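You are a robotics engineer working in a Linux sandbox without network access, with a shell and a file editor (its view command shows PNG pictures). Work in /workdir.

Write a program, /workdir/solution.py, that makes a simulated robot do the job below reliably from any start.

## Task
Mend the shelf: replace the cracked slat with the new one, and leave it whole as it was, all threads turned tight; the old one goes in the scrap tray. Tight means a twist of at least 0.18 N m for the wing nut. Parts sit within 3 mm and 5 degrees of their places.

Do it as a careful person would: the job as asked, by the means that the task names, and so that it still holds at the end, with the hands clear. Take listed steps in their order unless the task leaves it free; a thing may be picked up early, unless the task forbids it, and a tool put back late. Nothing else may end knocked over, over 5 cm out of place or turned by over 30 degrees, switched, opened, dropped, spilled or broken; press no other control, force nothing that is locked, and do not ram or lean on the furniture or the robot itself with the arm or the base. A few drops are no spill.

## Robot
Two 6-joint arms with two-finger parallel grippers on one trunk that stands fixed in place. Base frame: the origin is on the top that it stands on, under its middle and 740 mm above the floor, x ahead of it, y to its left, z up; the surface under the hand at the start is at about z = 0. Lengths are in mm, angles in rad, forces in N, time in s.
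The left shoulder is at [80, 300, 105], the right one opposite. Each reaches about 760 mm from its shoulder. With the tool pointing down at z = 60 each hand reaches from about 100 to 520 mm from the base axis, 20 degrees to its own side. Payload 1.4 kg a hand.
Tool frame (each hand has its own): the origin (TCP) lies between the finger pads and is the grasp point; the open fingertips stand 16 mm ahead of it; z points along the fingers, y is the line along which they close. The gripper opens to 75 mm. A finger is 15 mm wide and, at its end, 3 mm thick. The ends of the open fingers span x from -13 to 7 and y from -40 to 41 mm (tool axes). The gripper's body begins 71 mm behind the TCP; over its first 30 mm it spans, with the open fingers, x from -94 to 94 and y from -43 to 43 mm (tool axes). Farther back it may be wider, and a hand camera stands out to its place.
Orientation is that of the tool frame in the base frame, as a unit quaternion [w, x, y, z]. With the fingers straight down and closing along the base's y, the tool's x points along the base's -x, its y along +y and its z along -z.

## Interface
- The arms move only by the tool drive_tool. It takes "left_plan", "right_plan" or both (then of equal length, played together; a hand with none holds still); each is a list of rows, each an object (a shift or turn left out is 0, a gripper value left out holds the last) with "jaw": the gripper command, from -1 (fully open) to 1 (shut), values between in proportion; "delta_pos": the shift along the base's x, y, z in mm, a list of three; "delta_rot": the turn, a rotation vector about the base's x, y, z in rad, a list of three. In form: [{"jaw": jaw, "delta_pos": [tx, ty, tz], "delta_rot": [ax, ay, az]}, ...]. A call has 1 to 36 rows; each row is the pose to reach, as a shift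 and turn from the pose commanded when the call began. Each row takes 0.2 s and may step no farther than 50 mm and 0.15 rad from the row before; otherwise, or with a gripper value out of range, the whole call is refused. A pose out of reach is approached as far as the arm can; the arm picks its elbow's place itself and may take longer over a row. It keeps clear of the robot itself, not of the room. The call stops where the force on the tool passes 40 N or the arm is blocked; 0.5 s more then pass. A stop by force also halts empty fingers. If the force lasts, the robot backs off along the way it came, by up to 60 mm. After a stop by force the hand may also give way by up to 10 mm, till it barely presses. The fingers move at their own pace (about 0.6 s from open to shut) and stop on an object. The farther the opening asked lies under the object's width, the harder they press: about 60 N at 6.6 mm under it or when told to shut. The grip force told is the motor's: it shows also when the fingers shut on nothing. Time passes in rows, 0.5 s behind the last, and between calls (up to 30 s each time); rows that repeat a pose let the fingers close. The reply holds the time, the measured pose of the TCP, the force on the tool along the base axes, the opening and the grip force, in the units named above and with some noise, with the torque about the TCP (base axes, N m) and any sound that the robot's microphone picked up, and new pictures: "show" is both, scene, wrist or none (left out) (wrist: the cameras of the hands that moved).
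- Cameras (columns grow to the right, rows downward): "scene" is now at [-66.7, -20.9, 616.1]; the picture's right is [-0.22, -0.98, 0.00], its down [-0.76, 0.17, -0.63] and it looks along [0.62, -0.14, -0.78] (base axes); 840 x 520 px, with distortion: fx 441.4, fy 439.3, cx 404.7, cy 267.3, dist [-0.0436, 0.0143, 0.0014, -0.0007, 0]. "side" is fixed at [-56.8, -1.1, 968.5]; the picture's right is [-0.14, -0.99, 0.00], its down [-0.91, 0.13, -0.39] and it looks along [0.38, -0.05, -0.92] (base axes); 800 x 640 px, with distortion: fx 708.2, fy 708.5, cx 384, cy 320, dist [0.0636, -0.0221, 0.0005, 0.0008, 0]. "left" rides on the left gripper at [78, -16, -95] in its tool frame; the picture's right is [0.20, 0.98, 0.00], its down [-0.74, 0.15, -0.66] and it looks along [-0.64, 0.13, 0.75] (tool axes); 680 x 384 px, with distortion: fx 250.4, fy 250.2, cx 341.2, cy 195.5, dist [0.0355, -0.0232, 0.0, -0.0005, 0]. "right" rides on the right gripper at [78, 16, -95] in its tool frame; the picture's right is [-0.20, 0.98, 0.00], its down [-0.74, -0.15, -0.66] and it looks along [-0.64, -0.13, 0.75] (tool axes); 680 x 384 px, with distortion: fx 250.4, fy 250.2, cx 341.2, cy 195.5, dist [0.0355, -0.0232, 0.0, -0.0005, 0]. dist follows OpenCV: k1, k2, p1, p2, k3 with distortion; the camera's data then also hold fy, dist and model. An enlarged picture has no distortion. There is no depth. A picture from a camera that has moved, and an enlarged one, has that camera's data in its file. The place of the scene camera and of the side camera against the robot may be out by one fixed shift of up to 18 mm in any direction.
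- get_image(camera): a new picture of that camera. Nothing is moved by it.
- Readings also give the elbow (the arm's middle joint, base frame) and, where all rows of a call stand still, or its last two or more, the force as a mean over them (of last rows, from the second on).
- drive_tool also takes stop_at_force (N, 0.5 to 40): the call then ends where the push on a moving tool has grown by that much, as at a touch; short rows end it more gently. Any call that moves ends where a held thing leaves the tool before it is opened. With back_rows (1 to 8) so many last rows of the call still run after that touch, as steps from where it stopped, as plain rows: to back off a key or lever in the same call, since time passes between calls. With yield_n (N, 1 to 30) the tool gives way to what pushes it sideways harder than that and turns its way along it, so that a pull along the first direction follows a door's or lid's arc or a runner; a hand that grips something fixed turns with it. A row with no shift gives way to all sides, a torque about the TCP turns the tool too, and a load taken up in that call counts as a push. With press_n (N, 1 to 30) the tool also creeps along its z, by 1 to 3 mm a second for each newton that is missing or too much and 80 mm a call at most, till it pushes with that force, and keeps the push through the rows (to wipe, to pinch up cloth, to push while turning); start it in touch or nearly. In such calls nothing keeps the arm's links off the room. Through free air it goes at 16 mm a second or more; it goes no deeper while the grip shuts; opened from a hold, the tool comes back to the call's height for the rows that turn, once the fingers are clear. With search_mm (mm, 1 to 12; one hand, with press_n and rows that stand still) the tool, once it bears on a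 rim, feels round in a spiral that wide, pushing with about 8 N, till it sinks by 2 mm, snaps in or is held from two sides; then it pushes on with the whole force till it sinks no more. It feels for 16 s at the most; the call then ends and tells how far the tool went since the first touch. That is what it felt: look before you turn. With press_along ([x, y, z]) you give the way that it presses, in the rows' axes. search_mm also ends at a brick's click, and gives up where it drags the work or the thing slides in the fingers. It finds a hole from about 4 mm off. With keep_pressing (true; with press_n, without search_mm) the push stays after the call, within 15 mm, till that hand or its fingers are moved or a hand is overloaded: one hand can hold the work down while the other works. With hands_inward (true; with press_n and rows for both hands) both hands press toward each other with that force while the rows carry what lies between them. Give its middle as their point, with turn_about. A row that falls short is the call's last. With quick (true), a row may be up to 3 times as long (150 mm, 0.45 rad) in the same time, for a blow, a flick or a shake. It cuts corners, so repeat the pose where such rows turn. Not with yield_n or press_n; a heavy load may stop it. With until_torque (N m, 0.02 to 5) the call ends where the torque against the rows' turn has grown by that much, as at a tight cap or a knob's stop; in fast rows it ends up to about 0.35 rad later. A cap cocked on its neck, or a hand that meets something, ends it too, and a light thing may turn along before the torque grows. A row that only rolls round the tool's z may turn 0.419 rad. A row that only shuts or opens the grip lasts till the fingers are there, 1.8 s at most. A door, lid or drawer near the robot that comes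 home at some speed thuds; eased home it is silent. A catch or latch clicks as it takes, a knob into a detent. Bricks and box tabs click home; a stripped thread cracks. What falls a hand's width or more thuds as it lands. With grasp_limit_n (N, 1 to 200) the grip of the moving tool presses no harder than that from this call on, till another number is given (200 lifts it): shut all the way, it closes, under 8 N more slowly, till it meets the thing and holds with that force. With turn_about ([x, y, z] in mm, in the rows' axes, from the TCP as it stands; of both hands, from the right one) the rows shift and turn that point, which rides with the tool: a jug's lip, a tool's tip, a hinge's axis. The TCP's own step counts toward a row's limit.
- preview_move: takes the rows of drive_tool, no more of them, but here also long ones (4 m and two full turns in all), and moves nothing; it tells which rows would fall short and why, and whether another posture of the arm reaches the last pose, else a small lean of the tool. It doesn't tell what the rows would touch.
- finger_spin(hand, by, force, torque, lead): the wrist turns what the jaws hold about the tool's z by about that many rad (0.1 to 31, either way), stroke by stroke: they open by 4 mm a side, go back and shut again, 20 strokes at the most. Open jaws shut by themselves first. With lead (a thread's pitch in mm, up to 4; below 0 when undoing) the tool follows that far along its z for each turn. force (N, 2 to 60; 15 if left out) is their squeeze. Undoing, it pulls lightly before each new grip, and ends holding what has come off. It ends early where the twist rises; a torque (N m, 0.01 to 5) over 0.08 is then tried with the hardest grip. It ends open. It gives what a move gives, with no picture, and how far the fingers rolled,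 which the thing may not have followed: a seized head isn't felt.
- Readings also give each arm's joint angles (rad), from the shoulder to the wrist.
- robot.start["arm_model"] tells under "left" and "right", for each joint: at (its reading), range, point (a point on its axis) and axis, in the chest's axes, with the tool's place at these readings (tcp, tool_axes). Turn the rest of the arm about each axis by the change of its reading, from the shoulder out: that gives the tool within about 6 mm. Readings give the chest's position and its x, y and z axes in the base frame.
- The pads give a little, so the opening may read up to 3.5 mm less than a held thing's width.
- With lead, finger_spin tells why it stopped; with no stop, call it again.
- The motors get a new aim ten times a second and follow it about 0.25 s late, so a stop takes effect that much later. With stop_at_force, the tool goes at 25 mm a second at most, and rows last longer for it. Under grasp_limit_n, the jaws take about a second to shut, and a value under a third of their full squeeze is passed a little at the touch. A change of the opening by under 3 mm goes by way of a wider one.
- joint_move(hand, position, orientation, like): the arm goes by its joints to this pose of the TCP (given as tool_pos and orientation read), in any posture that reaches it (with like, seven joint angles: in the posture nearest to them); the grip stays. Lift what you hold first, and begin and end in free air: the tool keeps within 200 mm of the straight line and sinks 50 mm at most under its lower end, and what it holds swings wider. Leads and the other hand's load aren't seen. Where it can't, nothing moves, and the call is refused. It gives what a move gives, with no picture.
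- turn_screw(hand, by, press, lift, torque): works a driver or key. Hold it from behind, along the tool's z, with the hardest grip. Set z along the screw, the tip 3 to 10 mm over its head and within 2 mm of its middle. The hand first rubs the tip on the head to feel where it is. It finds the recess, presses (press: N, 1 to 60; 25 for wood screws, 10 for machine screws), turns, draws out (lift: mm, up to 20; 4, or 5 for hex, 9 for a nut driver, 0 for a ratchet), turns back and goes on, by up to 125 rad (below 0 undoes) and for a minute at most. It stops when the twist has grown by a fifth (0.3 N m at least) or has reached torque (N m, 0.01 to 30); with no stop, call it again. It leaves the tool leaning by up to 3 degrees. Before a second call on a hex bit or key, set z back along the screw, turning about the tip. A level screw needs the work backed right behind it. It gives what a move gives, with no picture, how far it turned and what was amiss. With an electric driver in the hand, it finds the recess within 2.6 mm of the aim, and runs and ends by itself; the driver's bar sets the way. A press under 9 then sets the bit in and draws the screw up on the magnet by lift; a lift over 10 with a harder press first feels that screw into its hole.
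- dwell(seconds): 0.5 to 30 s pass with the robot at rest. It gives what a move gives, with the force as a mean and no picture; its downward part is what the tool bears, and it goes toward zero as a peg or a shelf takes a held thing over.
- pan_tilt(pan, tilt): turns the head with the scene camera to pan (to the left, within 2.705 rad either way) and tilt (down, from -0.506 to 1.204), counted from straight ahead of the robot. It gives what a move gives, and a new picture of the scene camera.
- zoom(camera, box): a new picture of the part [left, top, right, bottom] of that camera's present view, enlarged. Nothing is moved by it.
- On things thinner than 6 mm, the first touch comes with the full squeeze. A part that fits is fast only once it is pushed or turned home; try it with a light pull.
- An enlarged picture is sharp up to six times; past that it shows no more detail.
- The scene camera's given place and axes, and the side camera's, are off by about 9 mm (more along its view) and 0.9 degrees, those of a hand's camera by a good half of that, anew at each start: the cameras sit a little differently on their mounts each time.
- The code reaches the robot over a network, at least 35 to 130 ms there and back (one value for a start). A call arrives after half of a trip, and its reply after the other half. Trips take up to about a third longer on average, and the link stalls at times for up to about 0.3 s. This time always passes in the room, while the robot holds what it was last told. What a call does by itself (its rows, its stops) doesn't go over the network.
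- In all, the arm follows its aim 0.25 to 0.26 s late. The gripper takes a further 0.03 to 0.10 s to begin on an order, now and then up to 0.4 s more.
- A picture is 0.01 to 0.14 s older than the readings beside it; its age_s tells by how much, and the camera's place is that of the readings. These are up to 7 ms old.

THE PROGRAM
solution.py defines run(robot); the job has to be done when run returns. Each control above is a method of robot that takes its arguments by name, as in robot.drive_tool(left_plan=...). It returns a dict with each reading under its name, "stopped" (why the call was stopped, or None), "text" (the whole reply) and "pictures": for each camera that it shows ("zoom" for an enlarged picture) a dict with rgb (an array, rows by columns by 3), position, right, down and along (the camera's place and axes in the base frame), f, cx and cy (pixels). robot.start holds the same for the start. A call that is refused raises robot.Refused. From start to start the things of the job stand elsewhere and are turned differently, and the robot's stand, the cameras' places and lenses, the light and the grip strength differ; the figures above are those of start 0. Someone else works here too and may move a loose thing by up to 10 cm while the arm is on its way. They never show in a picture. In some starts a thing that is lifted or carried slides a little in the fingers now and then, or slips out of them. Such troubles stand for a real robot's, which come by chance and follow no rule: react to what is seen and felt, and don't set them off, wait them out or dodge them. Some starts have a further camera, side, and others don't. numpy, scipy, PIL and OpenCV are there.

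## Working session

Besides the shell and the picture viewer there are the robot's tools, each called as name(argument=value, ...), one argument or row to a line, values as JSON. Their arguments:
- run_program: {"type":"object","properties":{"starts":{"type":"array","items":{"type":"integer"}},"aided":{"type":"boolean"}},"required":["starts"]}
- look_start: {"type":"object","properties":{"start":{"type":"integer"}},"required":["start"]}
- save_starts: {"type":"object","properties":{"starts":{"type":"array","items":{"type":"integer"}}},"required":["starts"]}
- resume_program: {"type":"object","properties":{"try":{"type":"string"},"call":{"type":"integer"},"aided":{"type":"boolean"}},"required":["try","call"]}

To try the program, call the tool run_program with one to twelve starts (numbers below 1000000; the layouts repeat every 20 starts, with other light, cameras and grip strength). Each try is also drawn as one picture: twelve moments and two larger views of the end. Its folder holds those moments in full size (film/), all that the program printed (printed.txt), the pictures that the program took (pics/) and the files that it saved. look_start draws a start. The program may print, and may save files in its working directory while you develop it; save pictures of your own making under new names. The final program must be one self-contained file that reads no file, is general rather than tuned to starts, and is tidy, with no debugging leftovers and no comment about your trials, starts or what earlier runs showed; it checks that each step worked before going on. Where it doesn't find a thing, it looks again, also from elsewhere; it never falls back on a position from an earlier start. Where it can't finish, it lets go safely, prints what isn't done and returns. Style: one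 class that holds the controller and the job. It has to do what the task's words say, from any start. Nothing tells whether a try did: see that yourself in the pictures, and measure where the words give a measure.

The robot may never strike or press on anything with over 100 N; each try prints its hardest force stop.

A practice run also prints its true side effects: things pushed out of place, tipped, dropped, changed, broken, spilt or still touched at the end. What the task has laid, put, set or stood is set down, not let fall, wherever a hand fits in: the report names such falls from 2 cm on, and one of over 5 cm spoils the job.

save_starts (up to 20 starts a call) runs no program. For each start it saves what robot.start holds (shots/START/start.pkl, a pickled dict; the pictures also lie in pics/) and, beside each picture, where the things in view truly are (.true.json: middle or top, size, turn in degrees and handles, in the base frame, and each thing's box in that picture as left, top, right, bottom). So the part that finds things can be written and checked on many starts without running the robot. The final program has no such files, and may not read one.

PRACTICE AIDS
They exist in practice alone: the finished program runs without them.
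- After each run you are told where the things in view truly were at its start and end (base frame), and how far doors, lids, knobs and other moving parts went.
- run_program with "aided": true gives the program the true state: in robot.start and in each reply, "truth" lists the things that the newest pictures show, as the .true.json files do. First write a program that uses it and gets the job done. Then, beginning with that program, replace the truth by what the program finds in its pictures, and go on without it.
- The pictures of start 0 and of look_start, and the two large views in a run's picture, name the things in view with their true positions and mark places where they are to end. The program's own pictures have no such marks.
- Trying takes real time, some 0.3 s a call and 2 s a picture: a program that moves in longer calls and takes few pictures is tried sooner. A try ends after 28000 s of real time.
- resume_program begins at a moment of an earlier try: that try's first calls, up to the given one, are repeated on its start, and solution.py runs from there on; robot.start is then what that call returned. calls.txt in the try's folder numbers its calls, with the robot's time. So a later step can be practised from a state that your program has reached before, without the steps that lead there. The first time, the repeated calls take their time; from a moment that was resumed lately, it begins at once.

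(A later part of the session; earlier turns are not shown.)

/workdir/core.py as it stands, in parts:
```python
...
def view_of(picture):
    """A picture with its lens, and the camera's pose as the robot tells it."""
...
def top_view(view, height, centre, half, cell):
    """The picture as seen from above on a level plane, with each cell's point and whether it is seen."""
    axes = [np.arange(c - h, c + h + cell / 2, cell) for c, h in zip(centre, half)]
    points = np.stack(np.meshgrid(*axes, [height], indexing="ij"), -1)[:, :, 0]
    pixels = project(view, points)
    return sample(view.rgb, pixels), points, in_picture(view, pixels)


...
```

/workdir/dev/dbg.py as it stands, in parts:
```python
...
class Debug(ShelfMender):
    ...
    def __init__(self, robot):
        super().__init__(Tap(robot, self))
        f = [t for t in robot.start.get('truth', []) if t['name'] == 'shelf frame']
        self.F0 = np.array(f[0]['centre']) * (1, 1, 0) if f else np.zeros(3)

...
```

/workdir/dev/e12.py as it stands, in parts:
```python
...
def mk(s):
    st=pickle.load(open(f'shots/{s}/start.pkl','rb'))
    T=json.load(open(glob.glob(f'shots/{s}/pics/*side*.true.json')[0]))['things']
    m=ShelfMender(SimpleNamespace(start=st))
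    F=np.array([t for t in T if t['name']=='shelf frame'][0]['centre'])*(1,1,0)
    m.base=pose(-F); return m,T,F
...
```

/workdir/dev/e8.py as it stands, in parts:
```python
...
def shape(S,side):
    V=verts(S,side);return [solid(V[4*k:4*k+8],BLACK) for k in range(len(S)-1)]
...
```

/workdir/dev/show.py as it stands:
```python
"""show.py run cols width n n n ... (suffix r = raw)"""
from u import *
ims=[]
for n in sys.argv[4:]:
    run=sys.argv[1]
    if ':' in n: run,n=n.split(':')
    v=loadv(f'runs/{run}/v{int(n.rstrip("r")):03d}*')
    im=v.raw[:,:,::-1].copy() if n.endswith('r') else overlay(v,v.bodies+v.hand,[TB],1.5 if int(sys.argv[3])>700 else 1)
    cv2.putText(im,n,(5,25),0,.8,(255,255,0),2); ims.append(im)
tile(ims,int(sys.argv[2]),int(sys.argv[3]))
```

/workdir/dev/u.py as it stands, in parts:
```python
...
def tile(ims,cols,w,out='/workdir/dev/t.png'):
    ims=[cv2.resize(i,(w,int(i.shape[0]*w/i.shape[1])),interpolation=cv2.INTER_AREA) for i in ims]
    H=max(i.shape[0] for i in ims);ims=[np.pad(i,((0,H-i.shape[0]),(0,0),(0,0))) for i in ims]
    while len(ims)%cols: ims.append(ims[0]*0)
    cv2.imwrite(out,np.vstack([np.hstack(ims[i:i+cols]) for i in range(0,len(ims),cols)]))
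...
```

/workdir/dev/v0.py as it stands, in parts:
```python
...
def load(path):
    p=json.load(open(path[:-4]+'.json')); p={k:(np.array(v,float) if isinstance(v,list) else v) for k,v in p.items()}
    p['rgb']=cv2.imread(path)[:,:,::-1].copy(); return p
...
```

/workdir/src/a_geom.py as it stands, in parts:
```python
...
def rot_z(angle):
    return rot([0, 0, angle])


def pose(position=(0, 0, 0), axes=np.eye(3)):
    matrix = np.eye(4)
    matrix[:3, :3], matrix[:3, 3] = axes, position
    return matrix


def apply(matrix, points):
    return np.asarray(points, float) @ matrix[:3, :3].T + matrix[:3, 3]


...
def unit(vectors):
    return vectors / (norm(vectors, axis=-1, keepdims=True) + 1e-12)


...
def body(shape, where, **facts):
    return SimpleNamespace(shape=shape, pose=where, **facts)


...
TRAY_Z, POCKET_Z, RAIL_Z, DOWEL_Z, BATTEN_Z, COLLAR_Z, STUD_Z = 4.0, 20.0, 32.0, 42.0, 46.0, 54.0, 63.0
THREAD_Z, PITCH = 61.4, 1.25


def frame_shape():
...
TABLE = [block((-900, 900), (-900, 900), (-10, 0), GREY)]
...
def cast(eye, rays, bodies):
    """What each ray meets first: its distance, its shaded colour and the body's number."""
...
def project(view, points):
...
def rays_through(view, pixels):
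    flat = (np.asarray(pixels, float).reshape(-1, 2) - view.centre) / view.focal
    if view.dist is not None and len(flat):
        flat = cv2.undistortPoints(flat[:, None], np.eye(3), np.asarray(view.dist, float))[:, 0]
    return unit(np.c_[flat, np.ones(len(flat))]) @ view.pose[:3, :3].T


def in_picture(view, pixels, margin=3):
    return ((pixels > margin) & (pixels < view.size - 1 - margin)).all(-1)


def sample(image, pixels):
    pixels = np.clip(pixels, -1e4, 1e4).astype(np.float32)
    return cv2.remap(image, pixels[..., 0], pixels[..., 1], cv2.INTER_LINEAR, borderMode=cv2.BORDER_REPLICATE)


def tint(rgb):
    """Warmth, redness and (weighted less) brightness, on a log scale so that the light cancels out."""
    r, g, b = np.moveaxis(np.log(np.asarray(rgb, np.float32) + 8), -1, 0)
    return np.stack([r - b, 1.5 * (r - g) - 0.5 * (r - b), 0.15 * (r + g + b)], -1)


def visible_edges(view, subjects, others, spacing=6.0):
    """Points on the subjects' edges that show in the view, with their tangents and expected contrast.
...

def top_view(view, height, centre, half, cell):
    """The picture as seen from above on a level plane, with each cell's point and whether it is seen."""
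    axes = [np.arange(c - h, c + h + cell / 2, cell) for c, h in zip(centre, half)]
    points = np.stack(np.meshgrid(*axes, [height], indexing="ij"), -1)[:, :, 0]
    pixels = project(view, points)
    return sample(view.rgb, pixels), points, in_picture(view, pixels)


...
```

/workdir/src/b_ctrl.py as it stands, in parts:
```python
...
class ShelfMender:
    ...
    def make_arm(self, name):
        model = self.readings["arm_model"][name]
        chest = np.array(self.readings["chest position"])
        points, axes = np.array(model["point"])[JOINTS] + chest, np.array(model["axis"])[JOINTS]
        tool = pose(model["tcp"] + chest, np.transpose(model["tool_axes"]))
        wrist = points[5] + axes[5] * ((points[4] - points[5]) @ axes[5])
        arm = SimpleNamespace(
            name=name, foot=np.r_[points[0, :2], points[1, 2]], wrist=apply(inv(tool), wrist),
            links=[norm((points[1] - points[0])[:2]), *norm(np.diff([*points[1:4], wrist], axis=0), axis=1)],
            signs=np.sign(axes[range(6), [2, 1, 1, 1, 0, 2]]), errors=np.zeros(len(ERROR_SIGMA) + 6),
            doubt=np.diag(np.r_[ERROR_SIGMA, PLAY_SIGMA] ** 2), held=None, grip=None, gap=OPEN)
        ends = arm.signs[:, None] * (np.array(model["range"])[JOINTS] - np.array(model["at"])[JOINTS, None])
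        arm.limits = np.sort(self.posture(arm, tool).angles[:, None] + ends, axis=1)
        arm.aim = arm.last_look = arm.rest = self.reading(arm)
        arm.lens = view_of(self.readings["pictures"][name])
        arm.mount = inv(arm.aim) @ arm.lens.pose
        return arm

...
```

```bash
cd /workdir && awk '/checkpoint 1/,0' runs/007_start11/printed.txt | grep -v " look " | cut -c1-170 | grep -v '^$' | sed -n '101,112p'; echo; sed -n '1,8p;152,166p;203,214p' runs/007_start4/printed.txt | cut -c1-200; ls runs/007_start4 | grep -v '^v' ; ls runs/007_start4/pics | head -12; head -12 runs/007_start4/calls.txt | cut -c1-200
```

```text
291 717s   < ease None [ 0.1 -0.1  0.1 -0.2  0.2 -0.1][93.8 -1.2 61.7 y-85.8 t0.5] true [95. -1. 61.] y-87 t0 gap 39.8 F [-3.5 -1.3 -0.2] Tz -0.03
294 724s    nut v76 True 0.93 [94.0 -0.2 61.4 y-87.2 t0.0] true [95. -1. 61.] y-87 t0
296 727s    nut v77 True 0.92 [94.0 -0.2 61.3 y-87.5 t0.0] true [95. -1. 61.] y-87 t0
297 729s   < shut True  gap 14.7 F [0.7 0.5 0.8] Tz 0.03
298 733s   < twist None 115 [94.3 -1.1 62.6 y27.1 t0.6] true [95.  0. 61.] y26 t1 gap 14.8 F [1.  0.7 1.5] Tz -0.10
299 735s   < ease None [-0.5 -0.7 -3.9  0.   0.2 -0.2][93.8 -1.7 66.8 y26.9 t0.4] true [95. -2. 66.] y26 t1 gap 14.8 F [-4.3 -2.  -2.3] Tz 0.01
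300 738s   < ease None [ 1.4  0.7  1.3  0.5 -0.5 -0.1][95.9 -0.2 64.0 y27.0 t1.2] true [97. -1. 63.] y26 t1 gap 14.8 F [-3.6 -3.1 -0.8] Tz 0.00
303 745s    nut v78 False 0.40 [95.9 -0.2 64.0 y27.0 t1.2] true [99. -1. 60.] y26 t8
306 749s    nut v79 False 0.39 [95.9 -0.2 64.0 y27.0 t1.2] true [99. -1. 60.] y26 t8
309 754s    nut v80 False 0.47 [95.9 -0.2 64.0 y27.0 t1.2] true [99. -1. 60.] y26 t8
312 758s    nut v81 False 0.39 [95.9 -0.2 64.0 y27.0 t1.2] true [99. -1. 60.] y26 t8
315 763s    nut v82 False 0.37 [95.9 -0.2 64.0 y27.0 t1.2] true [99. -1. 60.] y26 t8

6 11s == checkpoint 0
6 11s  > unscrew wing nut
7 11s  !! drive_tool stopped in row 5 (right hand): the arm was blocked (forearm on something outside); the commanded pose is now the measured one []
7 17s   > prepare left
8 17s     cal v1 True 0.68 160 [ 71.7 -13.9 -92.3]
10 23s     look v2 l x1.0 True 0.73 597 [ 0.9 -0.8 -2.1 -0.5  2.4 -3. ]
12 29s     look v3 l x1.0 True 0.59 451 [ 0.7 -0.   0.4 -0.3 -0.3  0.1]
14 36s     look v4 l x1.0 True 0.68 620 [ 1.1  1.7  0.2  0.3  0.4 -0.2]
176 524s   > lower left
177 527s    < ease None [ 2.3 -1.7  4.9 -0.5 -0.7  0. ][24.6 31.2 34.0 y68.8 t0.8] true [25. 31. 32.] y69 t1 gap 14.7 F [ 3.1 -0.7  3.3] Tz -0.02
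177 527s   < lower True 
180 531s    look v42 l x2.0 True 0.68 521 [-0.6 -0.5 -0.1 -0.   0.  -0.1]
181 531s    fit v43 wing nut True 0.95 163 [ 0.2 -0.2 -0.1  0.   0.1  0.1] [24.7 31.0 33.9 y68.8 t0.7] true [25. 31. 32.] y69 t0
181 531s  < place True 
181 531s == checkpoint 2
181 531s  > move_part collar
182 531s  !! drive_tool stopped in row 5 (right hand): the force on the tool passed its limit at 40 N (the readings are from after the stop); the commanded pose is now the measured one []
182 533s   > pick collar
184 538s     look v44 l x2.0 True 0.65 556 [ 1.1  0.8 -0.2 -0.1  0.1 -0.1]
185 538s     fit v45 collar True 0.90 87 [ 0.2 -0.8  0.1  0.   0.   0. ] [-93.8 -0.8 46.1 y0.0 t0.0] true [-95.   0.  46.] y-1 t0
186 541s    < reach None [ 0.6  0.  -0.3  0.  -0.6 -0.2]
187 544s    < ease None [ 1.4 -1.   1.5 -0.5 -0.2  0.2] gap 38.7 F [ 0.  -1.6  1.6] Tz 0.03
188 544s     look v46 l x2.0 True 0.63 403 [-0.  -0.4 -0.1 -0.1 -0.1  0. ]
222 605s     look v58 l x2.0 True 0.61 427 [ 0.1  0.3 -0.  -0.  -0.   0. ]
223 605s     fit v59 collar True 0.73 81 [ 0.3 -0.2 -0.  -0.   0.1  0. ] [11.1 98.8 32.6 y0.0 t0.2] true [11. 99. 32.] y-4 t0
223 605s   < place True 
223 605s  < move_part True 
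223 605s == checkpoint 4
223 605s  > move_part batten
224 605s  !! drive_tool stopped in row 5 (right hand): the force on the tool passed its limit at 40 N (the readings are from after the stop); the commanded pose is now the measured one []
224 607s   > pick batten
226 613s     look v60 l x1.0 True 0.71 578 [ 1.3  0.4 -0.6 -0.1 -0.  -0.1]
226 613s     fit v60 batten True 0.71 81 [-0.3 -0.3  0.2 -0.1 -0.   0.1] [-94.3 -0.3 32.2 y0.1 t0.1] true [-95.   0.  32.] y0 t0
228 619s    < reach None [-0.5  0.4 -0.6  0.3  0.   0. ]
229 622s    < ease None [-0.6 -0.2 -0.6 -0.1 -0.1  0.1] gap 42.7 F [ 0.1 -0.9 -0.4] Tz 0.05
calls.txt
cp00_call6.pkl
cp01_call92.pkl
cp02_call181.pkl
cp03_call202.pkl
cp04_call223.pkl
cp05_call241.pkl
film
film.png
pics
printed.txt
solution.py
000_left.json
000_left.png
000_right.json
000_right.png
000_scene.json
000_scene.png
000_side.json
000_side.png
004_scene.json
004_scene.png
005_scene.json
005_scene.png
1 6.4 s drive_tool
2 11.2 s drive_tool
3 12.4 s pan_tilt
4 14.2 s pan_tilt
5 15.6 s pan_tilt
6 15.6 s get_image
7 17.4 s drive_tool
8 17.5 s zoom
9 23.3 s drive_tool
10 23.4 s get_image
11 29.5 s drive_tool
12 29.6 s get_image
```

View /workdir/runs/007_start4/film.png

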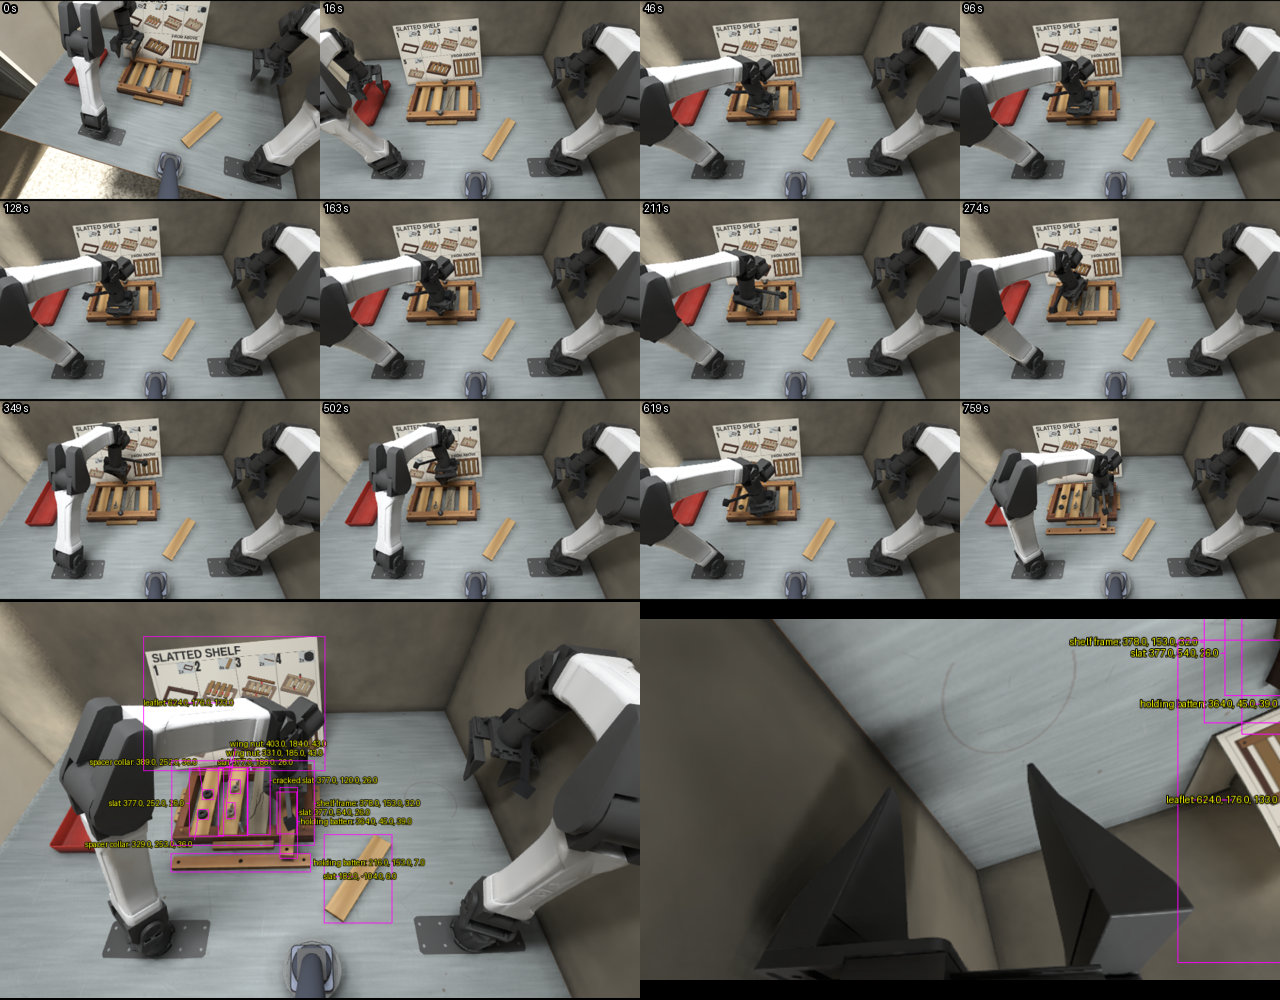

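```bash
cd /workdir && cat > dev/e16.py <<'EOF'
from u import *
ims=[]
for s in range(20):
    st=pickle.load(open(f'shots/{s}/start.pkl','rb'))
    T=json.load(open(glob.glob(f'shots/{s}/pics/*scene.true.json')[0]))
    T=T if isinstance(T,list) else T['things']
    F=np.array([t for t in T if t['name']=='shelf frame'][0]['centre'])
    v=view_of(st['pictures']['scene'])
    rgb,p,seen=top_view(v,0,F[:2],(450,900),5)
    im=(255*(rgb/255)**.7*seen[...,None]).astype(np.uint8)[::-1,::-1,::-1].copy()
    for y in (-600,-500,500,600): cv2.line(im,(180-y//5,0),(180-y//5,180),(0,255,0) if abs(y)==500 else (0,0,255),1)
    cv2.putText(im,str(s),(5,25),0,.8,(255,255,0),2); ims.append(im)
tile(ims,4,361)
EOF
cd /workdir && python3 dev/e16.py
```

```text
(no output)
```

View /workdir/dev/t.png

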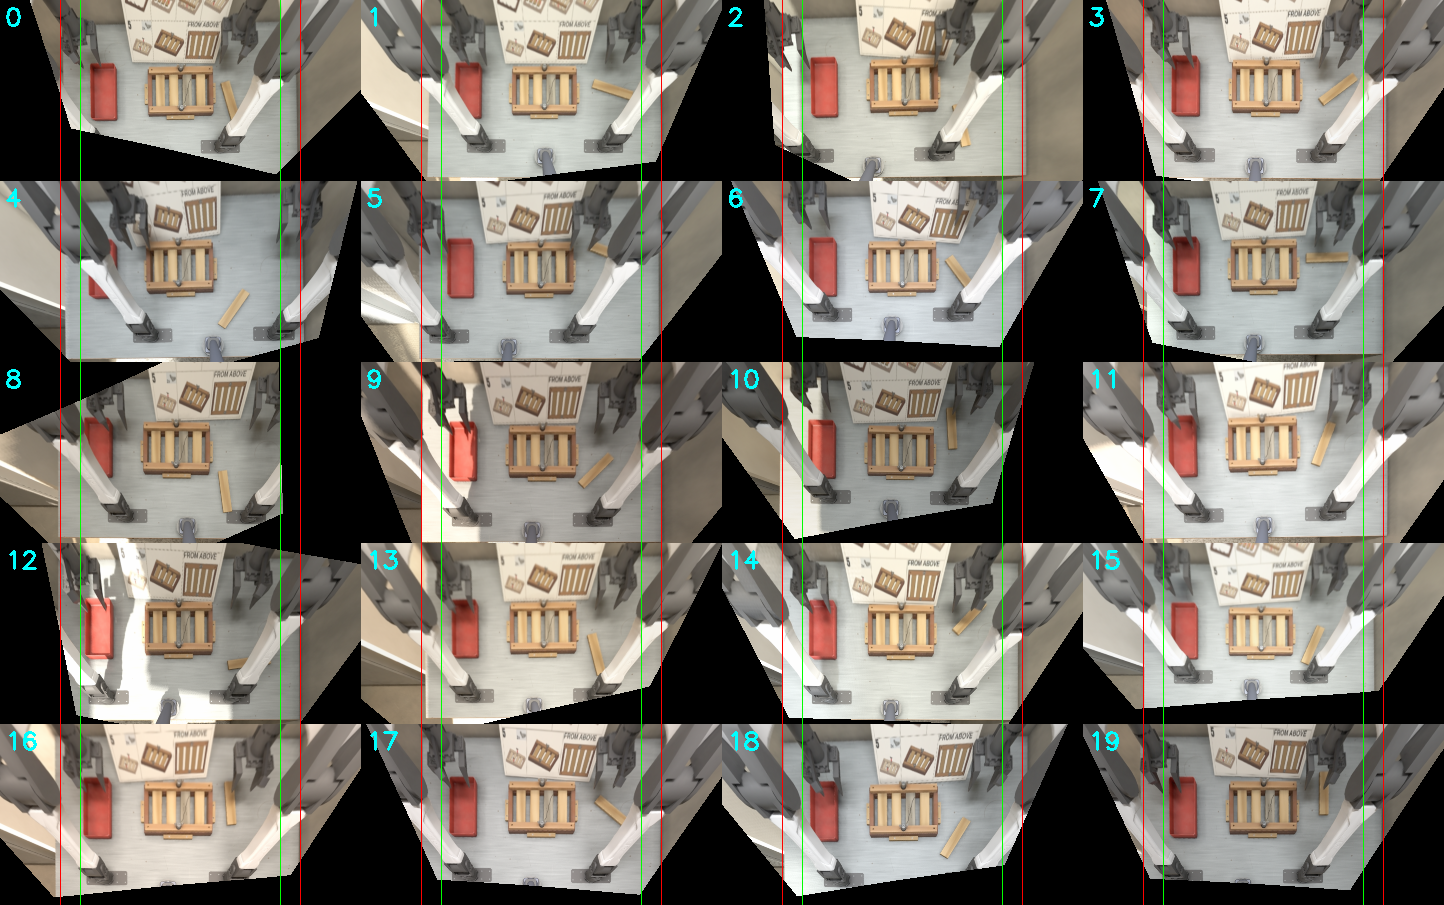

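```bash
cd /workdir; awk '/checkpoint 4/,0' runs/007_start4/printed.txt | cut -c1-170 | grep -v '^$' | sed -n '7,44p'; echo; awk '/checkpoint 6/,0' runs/007_start0/printed.txt | cut -c1-250 | grep -v '^$'
```

```text
228 619s    < reach None [-0.5  0.4 -0.6  0.3  0.   0. ]
229 622s    < ease None [-0.6 -0.2 -0.6 -0.1 -0.1  0.1] gap 42.7 F [ 0.1 -0.9 -0.4] Tz 0.05
230 622s     look v61 l x1.0 True 0.56 533 [-0.1 -0.7  0.1 -0.  -0.  -0.1]
230 622s     fit v61 batten True 0.76 127 [-0.2 -0.6  0.1  0.  -0.  -0.1] [-94.5 -0.9 32.3 y-0.0 t0.1] true [-95.   0.  32.] y0 t0
231 623s    < shut True  gap 27.5 F [ 0.2  0.  -0.3] Tz -0.01
232 626s    < ease None [ 0.  -0.3 -4.9  0.1  0.4 -0. ][-94.9 -1.2 41.3 y0.1 t0.4] true [-95.   0.  41.] y0 t0 gap 27.5 F [ 0.1 -0.7 -1.5] Tz 0.03
233 628s   < pick True 
233 628s   > place left
235 632s     look v62 l x1.0 True 0.60 407 [-0.1  0.2  0.4  0.   0.1  0. ]
235 632s     fit v62 batten True 0.93 148 [ 0.   0.   0.2 -0.1 -0.1 -0.2] [-164.0 0.9 8.3 y-0.1 t0.4] true [-164.    1.    7.] y0 t0
237 638s    < reach None [ 0.5 -0.4 -0.6  0.2 -0.   0.1]
237 638s    > lower left
238 640s     < ease None [ 0.3 -0.3  4.  -0.  -0.1 -0. ][-161.6 -0.3 1.0 y-0.0 t0.1] true [-162.    0.    0.] y0 t0 gap 27.5 F [-0.8  0.1  2.2] Tz 0.02
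238 640s    < lower True 
241 645s     look v63 l x1.0 True 0.52 406 [-0.2  0.2  0.2  0.   0.  -0.1]
241 645s     fit v63 batten True 1.00 172 [-0.1 -0.1  0.1 -0.1 -0.  -0.1] [-161.7 -0.4 1.2 y-0.1 t0.2] true [-162.    0.    0.] y0 t0
241 645s   < place True 
241 645s  < move_part True 
241 645s == checkpoint 5
241 645s  > move_part batten
242 649s   > pick batten
244 655s     look v64 l x1.0 True 0.69 441 [ 0.1 -0.3  0.1 -0.  -0.   0.1]
244 655s     fit v64 batten True 0.83 89 [-0.4  0.   0.1 -0.1 -0.  -0.1] [93.6 0.0 32.1 y-0.1 t0.1] true [93.  0. 32.] y0 t0
245 658s    < reach None [ 1.1  0.5 -0.4  0.   0.1 -0. ]
246 661s    < ease None [-0.4 -0.3 -0.6 -0.1  0.2  0.1] gap 42.5 F [ 0.6 -0.2  0.2] Tz 0.03
247 661s     look v65 l x1.0 True 0.57 389 [ 0.  -0.3 -0.5  0.  -0.1  0.1]
247 661s     fit v65 batten True 0.80 67 [-0.3 -0.  -0.  -0.1  0.   0.1] [93.3 -0.0 32.1 y-0.1 t0.2] true [93.  0. 32.] y0 t0
248 662s    < shut True  gap 27.4 F [-1.7  0.9  0.1] Tz -0.01
249 665s    < ease None [ 0.4 -1.5 -4.7 -0.   0.5 -0.3][93.6 -1.5 41.4 y-0.2 t0.5] true [93. -1. 41.] y0 t1 gap 27.4 F [-0.9  0.3 -0.4] Tz 0.03
250 667s   < pick True 
250 667s   > place left
252 674s     look v66 l x1.0 True 0.63 423 [ 0.4 -0.   0.7 -0.  -0.2 -0. ]
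252 674s     fit v66 batten False 0.41 36 [-0.  -0.1 -0.1  0.1  0.  -0.2] [-19.7 -103.8 40.9 y90.0 t0.2] true [ -20. -104.   39.] y90 t1
253 674s     look v67 l x1.0 True 0.62 435 [-0.  0.  0. -0. -0. -0.]
253 674s     fit v67 batten True 0.54 49 [ 0.6  0.2  4.  -0.1  9.1  1.7] [-19.1 -103.5 44.9 y91.6 t8.9] true [ -20. -104.   39.] y90 t1
256 683s    < reach None [ 0.4 -1.3  2.1 -0.3 -0.2 -0. ]
256 683s    > lower left
257 685s     < ease None [ 0.7 -1.1  7.1 -0.3 -0.2  0.1][-19.3 -105.2 36.2 y90.1 t0.4] true [ -21. -105.   32.] y88 t0 gap 27.6 F [ 3.1 -3.7  7.4] Tz 0.00

280 731s == checkpoint 6
280 731s  > move_part slat
281 737s   > prepare left
282 737s     cal v77 True 0.89 208 [ 73.9 -15.  -90.4]
284 745s     look v78 l x1.0 True 0.69 602 [-11.3   5.1  -5.    0.9   1.    3.7]
286 751s     look v79 l x1.0 True 0.55 420 [-0.6 -1.3  1.2  0.4  0.2 -0.1]
288 758s     look v80 l x1.0 True 0.62 583 [ 0.9  1.1 -1.7  0.   0.3  0.1]
288 758s   < prepare None 
288 758s   > pick slat
290 762s     look v81 l x1.0 True 0.65 590 [-0.3 -0.4 -0.   0.  -0.   0.1]
290 762s     fit v81 slat True 0.82 53 [-0.1 -0.1 -0.  -0.   0.   0.1] [-0.1 -33.1 20.0 y0.1 t0.0] true [  0. -34.  20.] y0 t0
292 768s    < reach None [ 0.4 -1.1 -0.6  0.  -0.1 -0. ]
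293 771s    < ease None [ 1.3 -1.   0.1  0.  -0.1  0.1] gap 59.0 F [ 3.2 -8.8  1.7] Tz 0.00
294 771s     look v82 l x1.0 True 0.56 492 [-0.  -0.3 -0.1  0.1  0.   0. ]
294 771s     fit v82 slat True 0.88 80 [ 0.   0.  -0.1 -0.  -0.  -0. ] [-0.1 -33.1 19.9 y0.1 t0.0] true [  0. -34.  20.] y0 t0
295 774s    < reach None [ 0.5 -0.4 -0.3 -0.  -0.1  0.1]
296 775s    < shut True  gap 43.2 F [ 2.1 -4.5  1.3] Tz 0.03
297 778s    < ease None [-0.4  0.4  1.1 -0.1  0.1 -0. ][-0.5 -32.3 34.9 y0.2 t0.2] true [ -1. -33.  34.] y-1 t0 gap 43.2 F [-1.1  1.3 -1.2] Tz 0.05
298 781s   < pick False 
298 781s  < move_part False 
```

```bash
cd /workdir && grep -n "collar False" runs/007_start2/printed.txt | cut -c1-150; python3 dev/show.py 007_start4 2 680 66 66r 007_start2:54 007_start2:54r 007_start10:103 007_start10:114
```

```text
202:224 630s     fit v59 collar False 0.54 69 [ 0.4 -0.4 -0.1  0.   0.1  0. ] [94.0 0.0 46.0 y0.0 t0.0] true [94.  0. 46.] y0 t0
```

View /workdir/dev/t.png

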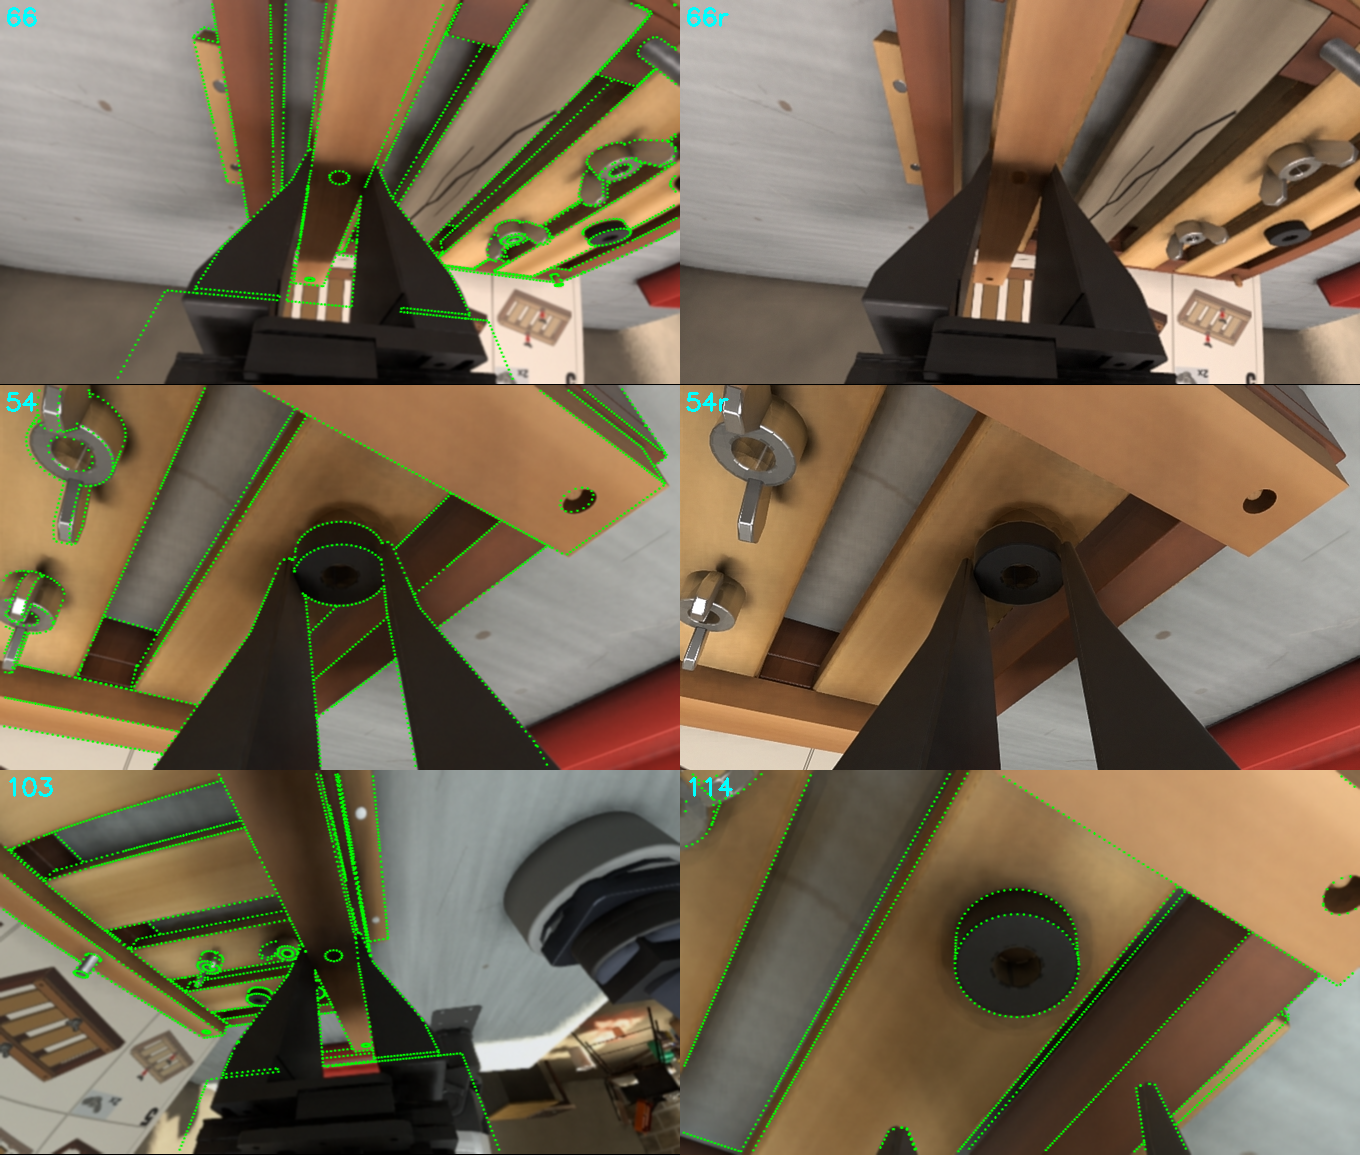

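```bash
cd /workdir && for k in 0 1; do awk "/checkpoint $k\$/,/checkpoint $((k+1))\$/" runs/007_start10/printed.txt | grep -E "nut v|twist|ease" | cut -c1-170 | sed -n '1,2p'; echo ...;  awk "/checkpoint $k\$/,/checkpoint $((k+1))\$/" runs/007_start10/printed.txt | grep -E "twist|ease" | cut -c1-170 | tail -8; done; for s in 0 2 4 7 10 11; do for k in 0 1; do awk "/checkpoint $k\$/,/checkpoint $((k+1))\$/" runs/007_start$s/printed.txt | grep twist | awk -v s=$s '{p=t; t+=$6; n++} END {print s, n, p, t}'; done; done; awk '/checkpoint 16/,0' runs/007_start10/printed.txt | cut -c1-170 | sed -n '2,22p'
```

```text
15 43s    nut v5 True 0.95 [-94.1 0.1 54.1 y-0.1 t0.0] true [-94.   0.  54.] y0 t0
17 48s    nut v6 True 0.91 [-94.2 -0.1 54.2 y0.0 t0.0] true [-94.   0.  54.] y0 t0
...
110 298s   < ease None [-0.  -0.2 -7.6 -0.3  0.2  0.3][-96.4 -0.3 61.5 y-133.0 t0.6] true [-94.   0.  61.] y227 t0 gap 14.5 F [-0.8 -2.5 -6.2] Tz 0.02
111 300s   < ease None [-0.4  0.3  0.1 -0.3 -0.1  0. ][-96.8 0.2 61.2 y-133.3 t0.4] true [-94.   0.  61.] y227 t0 gap 14.5 F [2.9 3.6 2.3] Tz 0.05
118 318s   < twist None 136 [-96.1 -0.3 61.9 y1.7 t1.0] true [-94.   0.  61.] y2 t0 gap 14.4 F [-0.4 -0.9 -0.1] Tz -0.08
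119 320s   < ease None [ 0.6  0.1 -6.5 -0.4  0.4  0.2][-95.6 -0.3 63.4 y1.9 t1.5] true [-94.   0.  63.] y2 t0 gap 14.4 F [-1.3 -1.9 -4.3] Tz 0.02
120 323s   < ease None [ 0.4  0.3  0.1 -0.4  0.2  0.1][-95.7 -0.1 62.0 y1.8 t1.3] true [-94.   0.  61.] y2 t0 gap 14.5 F [-0.2  0.4  0.5] Tz -0.03
125 336s   < twist None 112 [-95.7 -0.5 61.7 y114.8 t1.0] true [-94.   0.  61.] y115 t0 gap 39.7 F [-0.3 -1.3 -0.2] Tz -0.05
126 339s   < ease None [-0.1  0.1 -1.6 -0.2  0.4  0.3][-96.0 -0.4 68.1 y115.1 t1.3] true [-95.   0.  68.] y115 t0 gap 39.7 F [-1.5  0.  -1.3] Tz 0.00
133 356s    < ease None [ 1.9  1.9  2.6  0.5 -0.4 -0.1][-45.9 35.2 31.6 y57.2 t0.7] true [-47.  35.  32.] y57 t1 gap 39.7 F [ 0.6 -1.1  1.1] Tz 0.01
139 367s    nut v31 True 0.96 [94.0 0.0 53.9 y-0.0 t0.1] true [94.  0. 54.] y0 t0
141 373s    nut v32 True 0.88 [94.0 -0.1 54.3 y0.3 t0.0] true [94.  0. 54.] y0 t0
...
202 568s   < ease None [ 0.2 -0.7 -8.  -0.6  0.7 -0. ][94.6 -2.5 61.8 y-178.6 t1.5] true [95.  0. 61.] y181 t0 gap 14.3 F [-2.4 -2.2 -4.6] Tz 0.07
203 571s   < ease None [ 0.2 -0.5 -0.3 -0.6  0.2 -0.2][94.8 -2.3 61.4 y-178.7 t1.1] true [95.  0. 61.] y181 t0 gap 14.3 F [-2.8 -4.  -0.1] Tz 0.05
210 592s   < twist None 181 [94.4 -1.5 62.0 y1.7 t0.2] true [95.  0. 61.] y1 t0 gap 14.4 F [-0.6 -1.1 -0.6] Tz -0.07
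211 594s   < ease None [ 0.3 -0.6 -7.3 -0.1  0.1  0. ][94.7 -2.1 62.7 y1.8 t0.1] true [95.  0. 61.] y2 t0 gap 14.4 F [-0.2  0.4 -3.3] Tz -0.06
212 596s   < ease None [ 0.1 -0.2  0.3  0.2 -0.4 -0. ][94.7 -1.6 62.4 y1.7 t0.6] true [95.  0. 61.] y2 t0 gap 14.5 F [3.  2.9 3.3] Tz 0.01
219 616s   < twist None 180 [95.2 -1.7 63.2 y-178.1 t0.3] true [95.  0. 62.] y182 t1 gap 14.9 F [-1.  -0.8  0.6] Tz -0.05
220 619s   < ease None [ 0.2  0.4  1.7 -0.1  0.1  0. ][95.3 -1.3 72.9 y-178.1 t0.4] true [95.  1. 72.] y182 t1 gap 14.9 F [1.2 0.6 1.6] Tz 0.02
225 630s    < ease None [ 1.1  1.6  4.2  0.6 -0.5 -0. ][23.3 34.8 33.2 y126.0 t0.8] true [24. 35. 32.] y126 t1 gap 14.9 F [2.3 3.4 1.7] Tz -0.03
0 13 2160 2340
0 13 2169 2350
2 13 2169 2349
2 13 2170 2350
4 12 1998 2178
4 13 2184 2364
7 13 2160 2340
7 24 2071 2184
10 19 2167 2279
10 13 2171 2351
11 15 2025 2200
11 24 2099 2214
680 1786s [-94.5 0.1 54.7 y-25.6 t0.5] true [-95.  -1.  54.] y-25 t0 gap 14.8 F [-0.1  0.5 -0.2] Tz -0.05
681 1788s 0 [ 0.3 -0.1 -0.1  0.  -0.   1.5] [-94.3 0.1 54.6 y-25.8 t0.5] true [-95.  -1.  54.] y-25 t0 gap 14.8 F [ 0.8  0.5 -0.2] Tz 0.14
682 1789s 1 [ 0.4 -0.3 -0.1  0.1 -0.1  2.6] [-94.2 0.1 54.6 y-26.4 t0.5] true [-95.  -1.  54.] y-25 t0 gap 14.8 F [ 0.2 -0.9  0.5] Tz 0.29
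683 1790s 2 [ 0.5 -0.3 -0.1  0.1 -0.2  2.9] [-94.1 0.1 54.6 y-27.9 t0.7] true [-95.  -1.  54.] y-26 t0 gap 14.8 F [ 1.1 -0.6 -0.1] Tz 0.36
684 1792s 3 [ 0.6 -0.3 -0.1 -0.  -0.3  3. ] [-94.0 0.0 54.6 y-29.5 t0.8] true [-95.  -1.  54.] y-28 t0 gap 14.8 F [ 0.9 -0.6  0. ] Tz 0.34
685 1793s 4 [ 0.5 -0.4 -0.1  0.  -0.4  3. ] [-94.0 0.0 54.7 y-31.2 t0.8] true [-95.  -1.  54.] y-29 t0 gap 14.8 F [ 1.  -0.5  0.9] Tz 0.35
686 1795s 5 [ 0.6 -0.4 -0.1  0.  -0.3  3.2] [-94.0 -0.0 54.6 y-32.7 t0.7] true [-95.  -1.  54.] y-31 t0 gap 14.8 F [ 0.  -0.8  0.3] Tz 0.37
687 1796s 6 [ 0.6 -0.5 -0.1  0.1 -0.3  3.4] [-93.9 -0.0 54.6 y-34.2 t0.7] true [-95.  -1.  54.] y-32 t0 gap 14.9 F [-0.4 -0.7  0.6] Tz 0.35
688 1798s 7 [ 0.4 -0.4 -0.3 -0.  -0.3  3.4] [-94.2 0.1 54.4 y-36.0 t0.8] true [-95.  -1.  54.] y-34 t0 gap 14.9 F [-0.9 -2.5 -0.2] Tz 0.44
689 1799s 8 [ 0.4 -0.4 -0.3 -0.1 -0.4  3.4] [-94.1 0.1 54.4 y-37.7 t0.9] true [-95.  -1.  54.] y-35 t0 gap 14.9 F [-1.4 -3.  -0.2] Tz 0.42
690 1801s 9 [ 0.3 -0.4 -0.3 -0.  -0.5  3.5] [-94.1 0.2 54.4 y-39.3 t0.9] true [-95.  -1.  54.] y-37 t0 gap 14.9 F [-0.7 -2.   0.1] Tz 0.42
691 1802s 10 [ 0.4 -0.4 -0.3 -0.  -0.5  3.8] [-94.1 0.1 54.4 y-40.7 t0.9] true [-95.  -1.  54.] y-38 t0 gap 14.9 F [ 0.  -2.5  0.3] Tz 0.45
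692 1803s 11 [ 0.4 -0.6 -0.1 -0.2 -0.6  3.7] [-94.0 -0.1 54.6 y-42.5 t1.1] true [-95.  -1.  54.] y-39 t0 gap 14.9 F [-0.3 -2.1  0.4] Tz 0.49
693 1805s 12 [ 0.3 -0.6 -0.1 -0.1 -0.7  4. ] [-94.1 -0.0 54.7 y-43.9 t1.1] true [-95.  -1.  54.] y-41 t0 gap 14.9 F [-0.9 -2.7 -0.4] Tz 0.52
694 1806s 13 [ 0.3 -0.7 -0.1 -0.2 -0.7  4.1] [-94.0 -0.1 54.6 y-45.6 t1.1] true [-95.  -1.  54.] y-42 t0 gap 14.9 F [-1.2 -3.   0.1] Tz 0.49
695 1808s 14 [ 0.3 -0.6 -0.1 -0.2 -0.7  4.2] [-94.0 -0.0 54.6 y-47.2 t1.1] true [-95.  -1.  54.] y-44 t0 gap 14.9 F [-0.2 -2.8 -0.7] Tz 0.52
696 1809s 15 [ 0.3 -0.7 -0.1 -0.2 -0.8  4.4] [-93.9 -0.1 54.6 y-48.7 t1.2] true [-95.  -1.  54.] y-45 t0 gap 14.9 F [ 0.  -2.3  0.2] Tz 0.56
697 1811s 16 [ 0.2 -0.5 -0.1 -0.2 -0.7  4.4] [-94.1 0.2 54.6 y-50.5 t1.1] true [-95.  -1.  54.] y-46 t0 gap 15.2 F [ 1.1 -1.1 -0.5] Tz 0.63
698 1812s 17 [ 0.1 -0.5 -0.1 -0.2 -0.7  4.6] [-94.2 0.1 54.6 y-52.0 t1.1] true [-95.  -1.  54.] y-48 t0 gap 15.2 F [ 0.1 -1.9  0.5] Tz 0.54
699 1814s 18 [ 0.1 -0.6 -0.1 -0.3 -0.8  4.7] [-94.1 0.1 54.6 y-53.6 t1.2] true [-95.  -1.  54.] y-49 t0 gap 15.2 F [-0.7 -3.1  0.5] Tz 0.56
700 1815s 19 [ 0.1 -0.5 -0.2 -0.3 -0.9  4.8] [-94.1 0.2 54.5 y-55.2 t1.3] true [-95.  -1.  54.] y-51 t0 gap 15.2 F [ 0.4 -3.   0. ] Tz 0.59
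```

```bash
cd /workdir && cp -r src dev/src_v007
python3 - <<'EOF'
import re
p='src/a_geom.py'; s=open(p).read()
i=s.index('def top_view(')
s=s[:i]+'''def grid(centre, half, cell, height):
    axes = [np.arange(c - h, c + h + cell / 2, cell) for c, h in zip(centre, half)]
    return np.stack(np.meshgrid(*axes, [height], indexing="ij"), -1)[:, :, 0]


def top_view(view, points, surface, others):
    """The picture's colours at a grid of points, and whether each is seen with nothing but the surface behind it."""
    pixels, eye = project(view, points), view.pose[:3, 3]
    owner = cast(eye, unit(points.reshape(-1, 3) - eye), [surface] + others)[2].reshape(points.shape[:2])
    return sample(view.rgb, pixels), in_picture(view, pixels) & (owner == 0) & ((points - eye) @ view.pose[:3, 2] > 20)


def find_flat(view, bodies, size, region, yaws, others, cell=4.0):
    """Where in a region (centre, half size) of the table a flat thing's colours match best: a score and a pose."""
    points = grid(*region, cell, size[2])
    rgb, seen = top_view(view, points, body(TABLE, pose()), others)
    best = 0.0, pose()
    if not seen.any():
        return best
    hues = tint(rgb)[..., :2]
    hues = (hues - np.percentile(hues[seen], 30, axis=0)) * seen[..., None]
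    radius = cell * np.ceil(norm(size[:2]) / cell)
    offsets = grid((0, 0), (radius, radius), cell, size[2])

    def summed(image, weights):
        return cv2.filter2D(np.float32(image), -1, np.float32(weights), borderType=cv2.BORDER_CONSTANT)

    for yaw in yaws:
        local = offsets @ rot_z(yaw)
        inside = (np.abs(local[..., :2]) <= size[:2]).all(-1)
        colours = cast(ZENITH, unit(local.reshape(-1, 3) - ZENITH), bodies)[1].reshape(local.shape)
        pattern = tint(colours)[..., :2] * inside[..., None]
        power = (pattern ** 2).sum(-1)
        match = summed(hues[..., 0], pattern[..., 0]) + summed(hues[..., 1], pattern[..., 1])
        score = 2 * match / (summed((hues ** 2).sum(-1), inside) + 0.7 * summed(seen, power) + 0.3 * power.sum())
        if score.max() > best[0]:
            best = score.max(), pose(points.reshape(-1, 3)[score.argmax()] * (1, 1, 0), rot_z(yaw))
    return best


def strange_spots(view, bodies, count):
    """Points on the bodies round which the picture has the most edges that they do not explain."""
    tints = tint(view.rgb)
    edges = np.clip(norm(np.concatenate(np.gradient(tints, axis=(0, 1)), axis=2), axis=2) / 0.05 - 0.6, 0, 1)
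    for pixel in project(view, visible_edges(view, bodies, [], 3)[0]):
        cv2.circle(edges, tuple(pixel.round().astype(int).tolist()), 4, 0, -1)
    energy = cv2.GaussianBlur(edges, (0, 0), 9)
    rows, columns = np.nonzero((energy == cv2.dilate(energy, np.ones((31, 31)))) & (energy > 0.02))
    rays = rays_through(view, np.c_[columns, rows])
    points = view.pose[:3, 3] + rays * np.minimum(cast(view.pose[:3, 3], rays, bodies)[0], 1e4)[:, None]
    near = (points[:, 2] < STUD_Z + 1) & (norm(points - view.pose[:3, 3], axis=1) < 380) & (points[:, 0] < BACK_X)
    return points[near][np.argsort(-energy[rows, columns][near])[:count]]


def crack_share(view, slat, others):
    """The share of a slat's top that thin dark lines cover."""
    rgb, seen = top_view(view, apply(slat.pose, grid((0, 0), (74, 19), 0.5, 12)), slat, others)
    light, seen = np.log(rgb.sum(-1) + 24), cv2.erode(np.uint8(seen), np.ones((21, 21))) > 0
    dark = cv2.morphologyEx(light, cv2.MORPH_BLACKHAT, np.ones((1, 11)), borderType=cv2.BORDER_REPLICATE) > 0.15
    return (dark & seen)[:, 6:-6].sum() / seen.size
'''
s=s.replace("THREAD_Z, PITCH = 61.4, 1.25\n","THREAD_Z, PITCH = 61.4, 1.25\nBACK_X, ZENITH = 140.0, np.array([0, 0, 1e5])\n")
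open(p,'w').write(s)
EOF
grep -h "cal v" runs/007*/printed.txt; grep -h " look " runs/007*/printed.txt | awk '{print $7, int($8*20)/20}' | sort | uniq -c; grep -h " fit v" runs/007*/printed.txt | sed 's/wing nut/nut/' | awk '{print $5, $6, int($7*10)/10}' | sort | uniq -c
```

```text
7 12s     cal v1 True 0.93 185 [ 78.8  11.4 -83.4]
282 737s     cal v77 True 0.89 208 [ 73.9 -15.  -90.4]
7 13s     cal v1 True 0.82 186 [  85.1   23.1 -102.2]
302 787s     cal v78 True 0.64 153 [ 86.1 -11.9 -99.4]
7 11s     cal v1 True 0.83 189 [ 79.1  18.6 -96.7]
7 11s     cal v1 True 0.88 190 [ 79.5  18.7 -92.1]
8 17s     cal v1 True 0.68 160 [ 71.7 -13.9 -92.3]
7 11s     cal v1 True 0.88 202 [ 82.8  13.5 -94. ]
369 881s     cal v98 True 0.86 181 [ 86.1 -26.8 -98.2]
      3 False 0.4
      1 False 0.55
      1 False 0.6
      1 False 0.85
      2 False 0.9
      6 True 0.35
      1 True 0.4
     15 True 0.45
     30 True 0.5
     63 True 0.55
     85 True 0.6
     77 True 0.65
     55 True 0.7
     72 True 0.75
     58 True 0.8
     25 True 0.85
      1 True 0.9
      1 batten False 0.3
      1 batten False 0.4
      1 batten True 0.4
      3 batten True 0.5
      5 batten True 0.6
     11 batten True 0.7
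     10 batten True 0.8
      6 batten True 0.9
      3 batten True 1
      1 collar False 0.5
      1 collar True 0.5
      8 collar True 0.6
     15 collar True 0.7
      9 collar True 0.8
     10 collar True 0.9
      1 collar True 1
     34 nut True 0.9
      3 slat False 0
      1 slat False 0.1
      2 slat False 0.2
      1 slat True 0.5
      3 slat True 0.6
      4 slat True 0.7
      2 slat True 0.8
```

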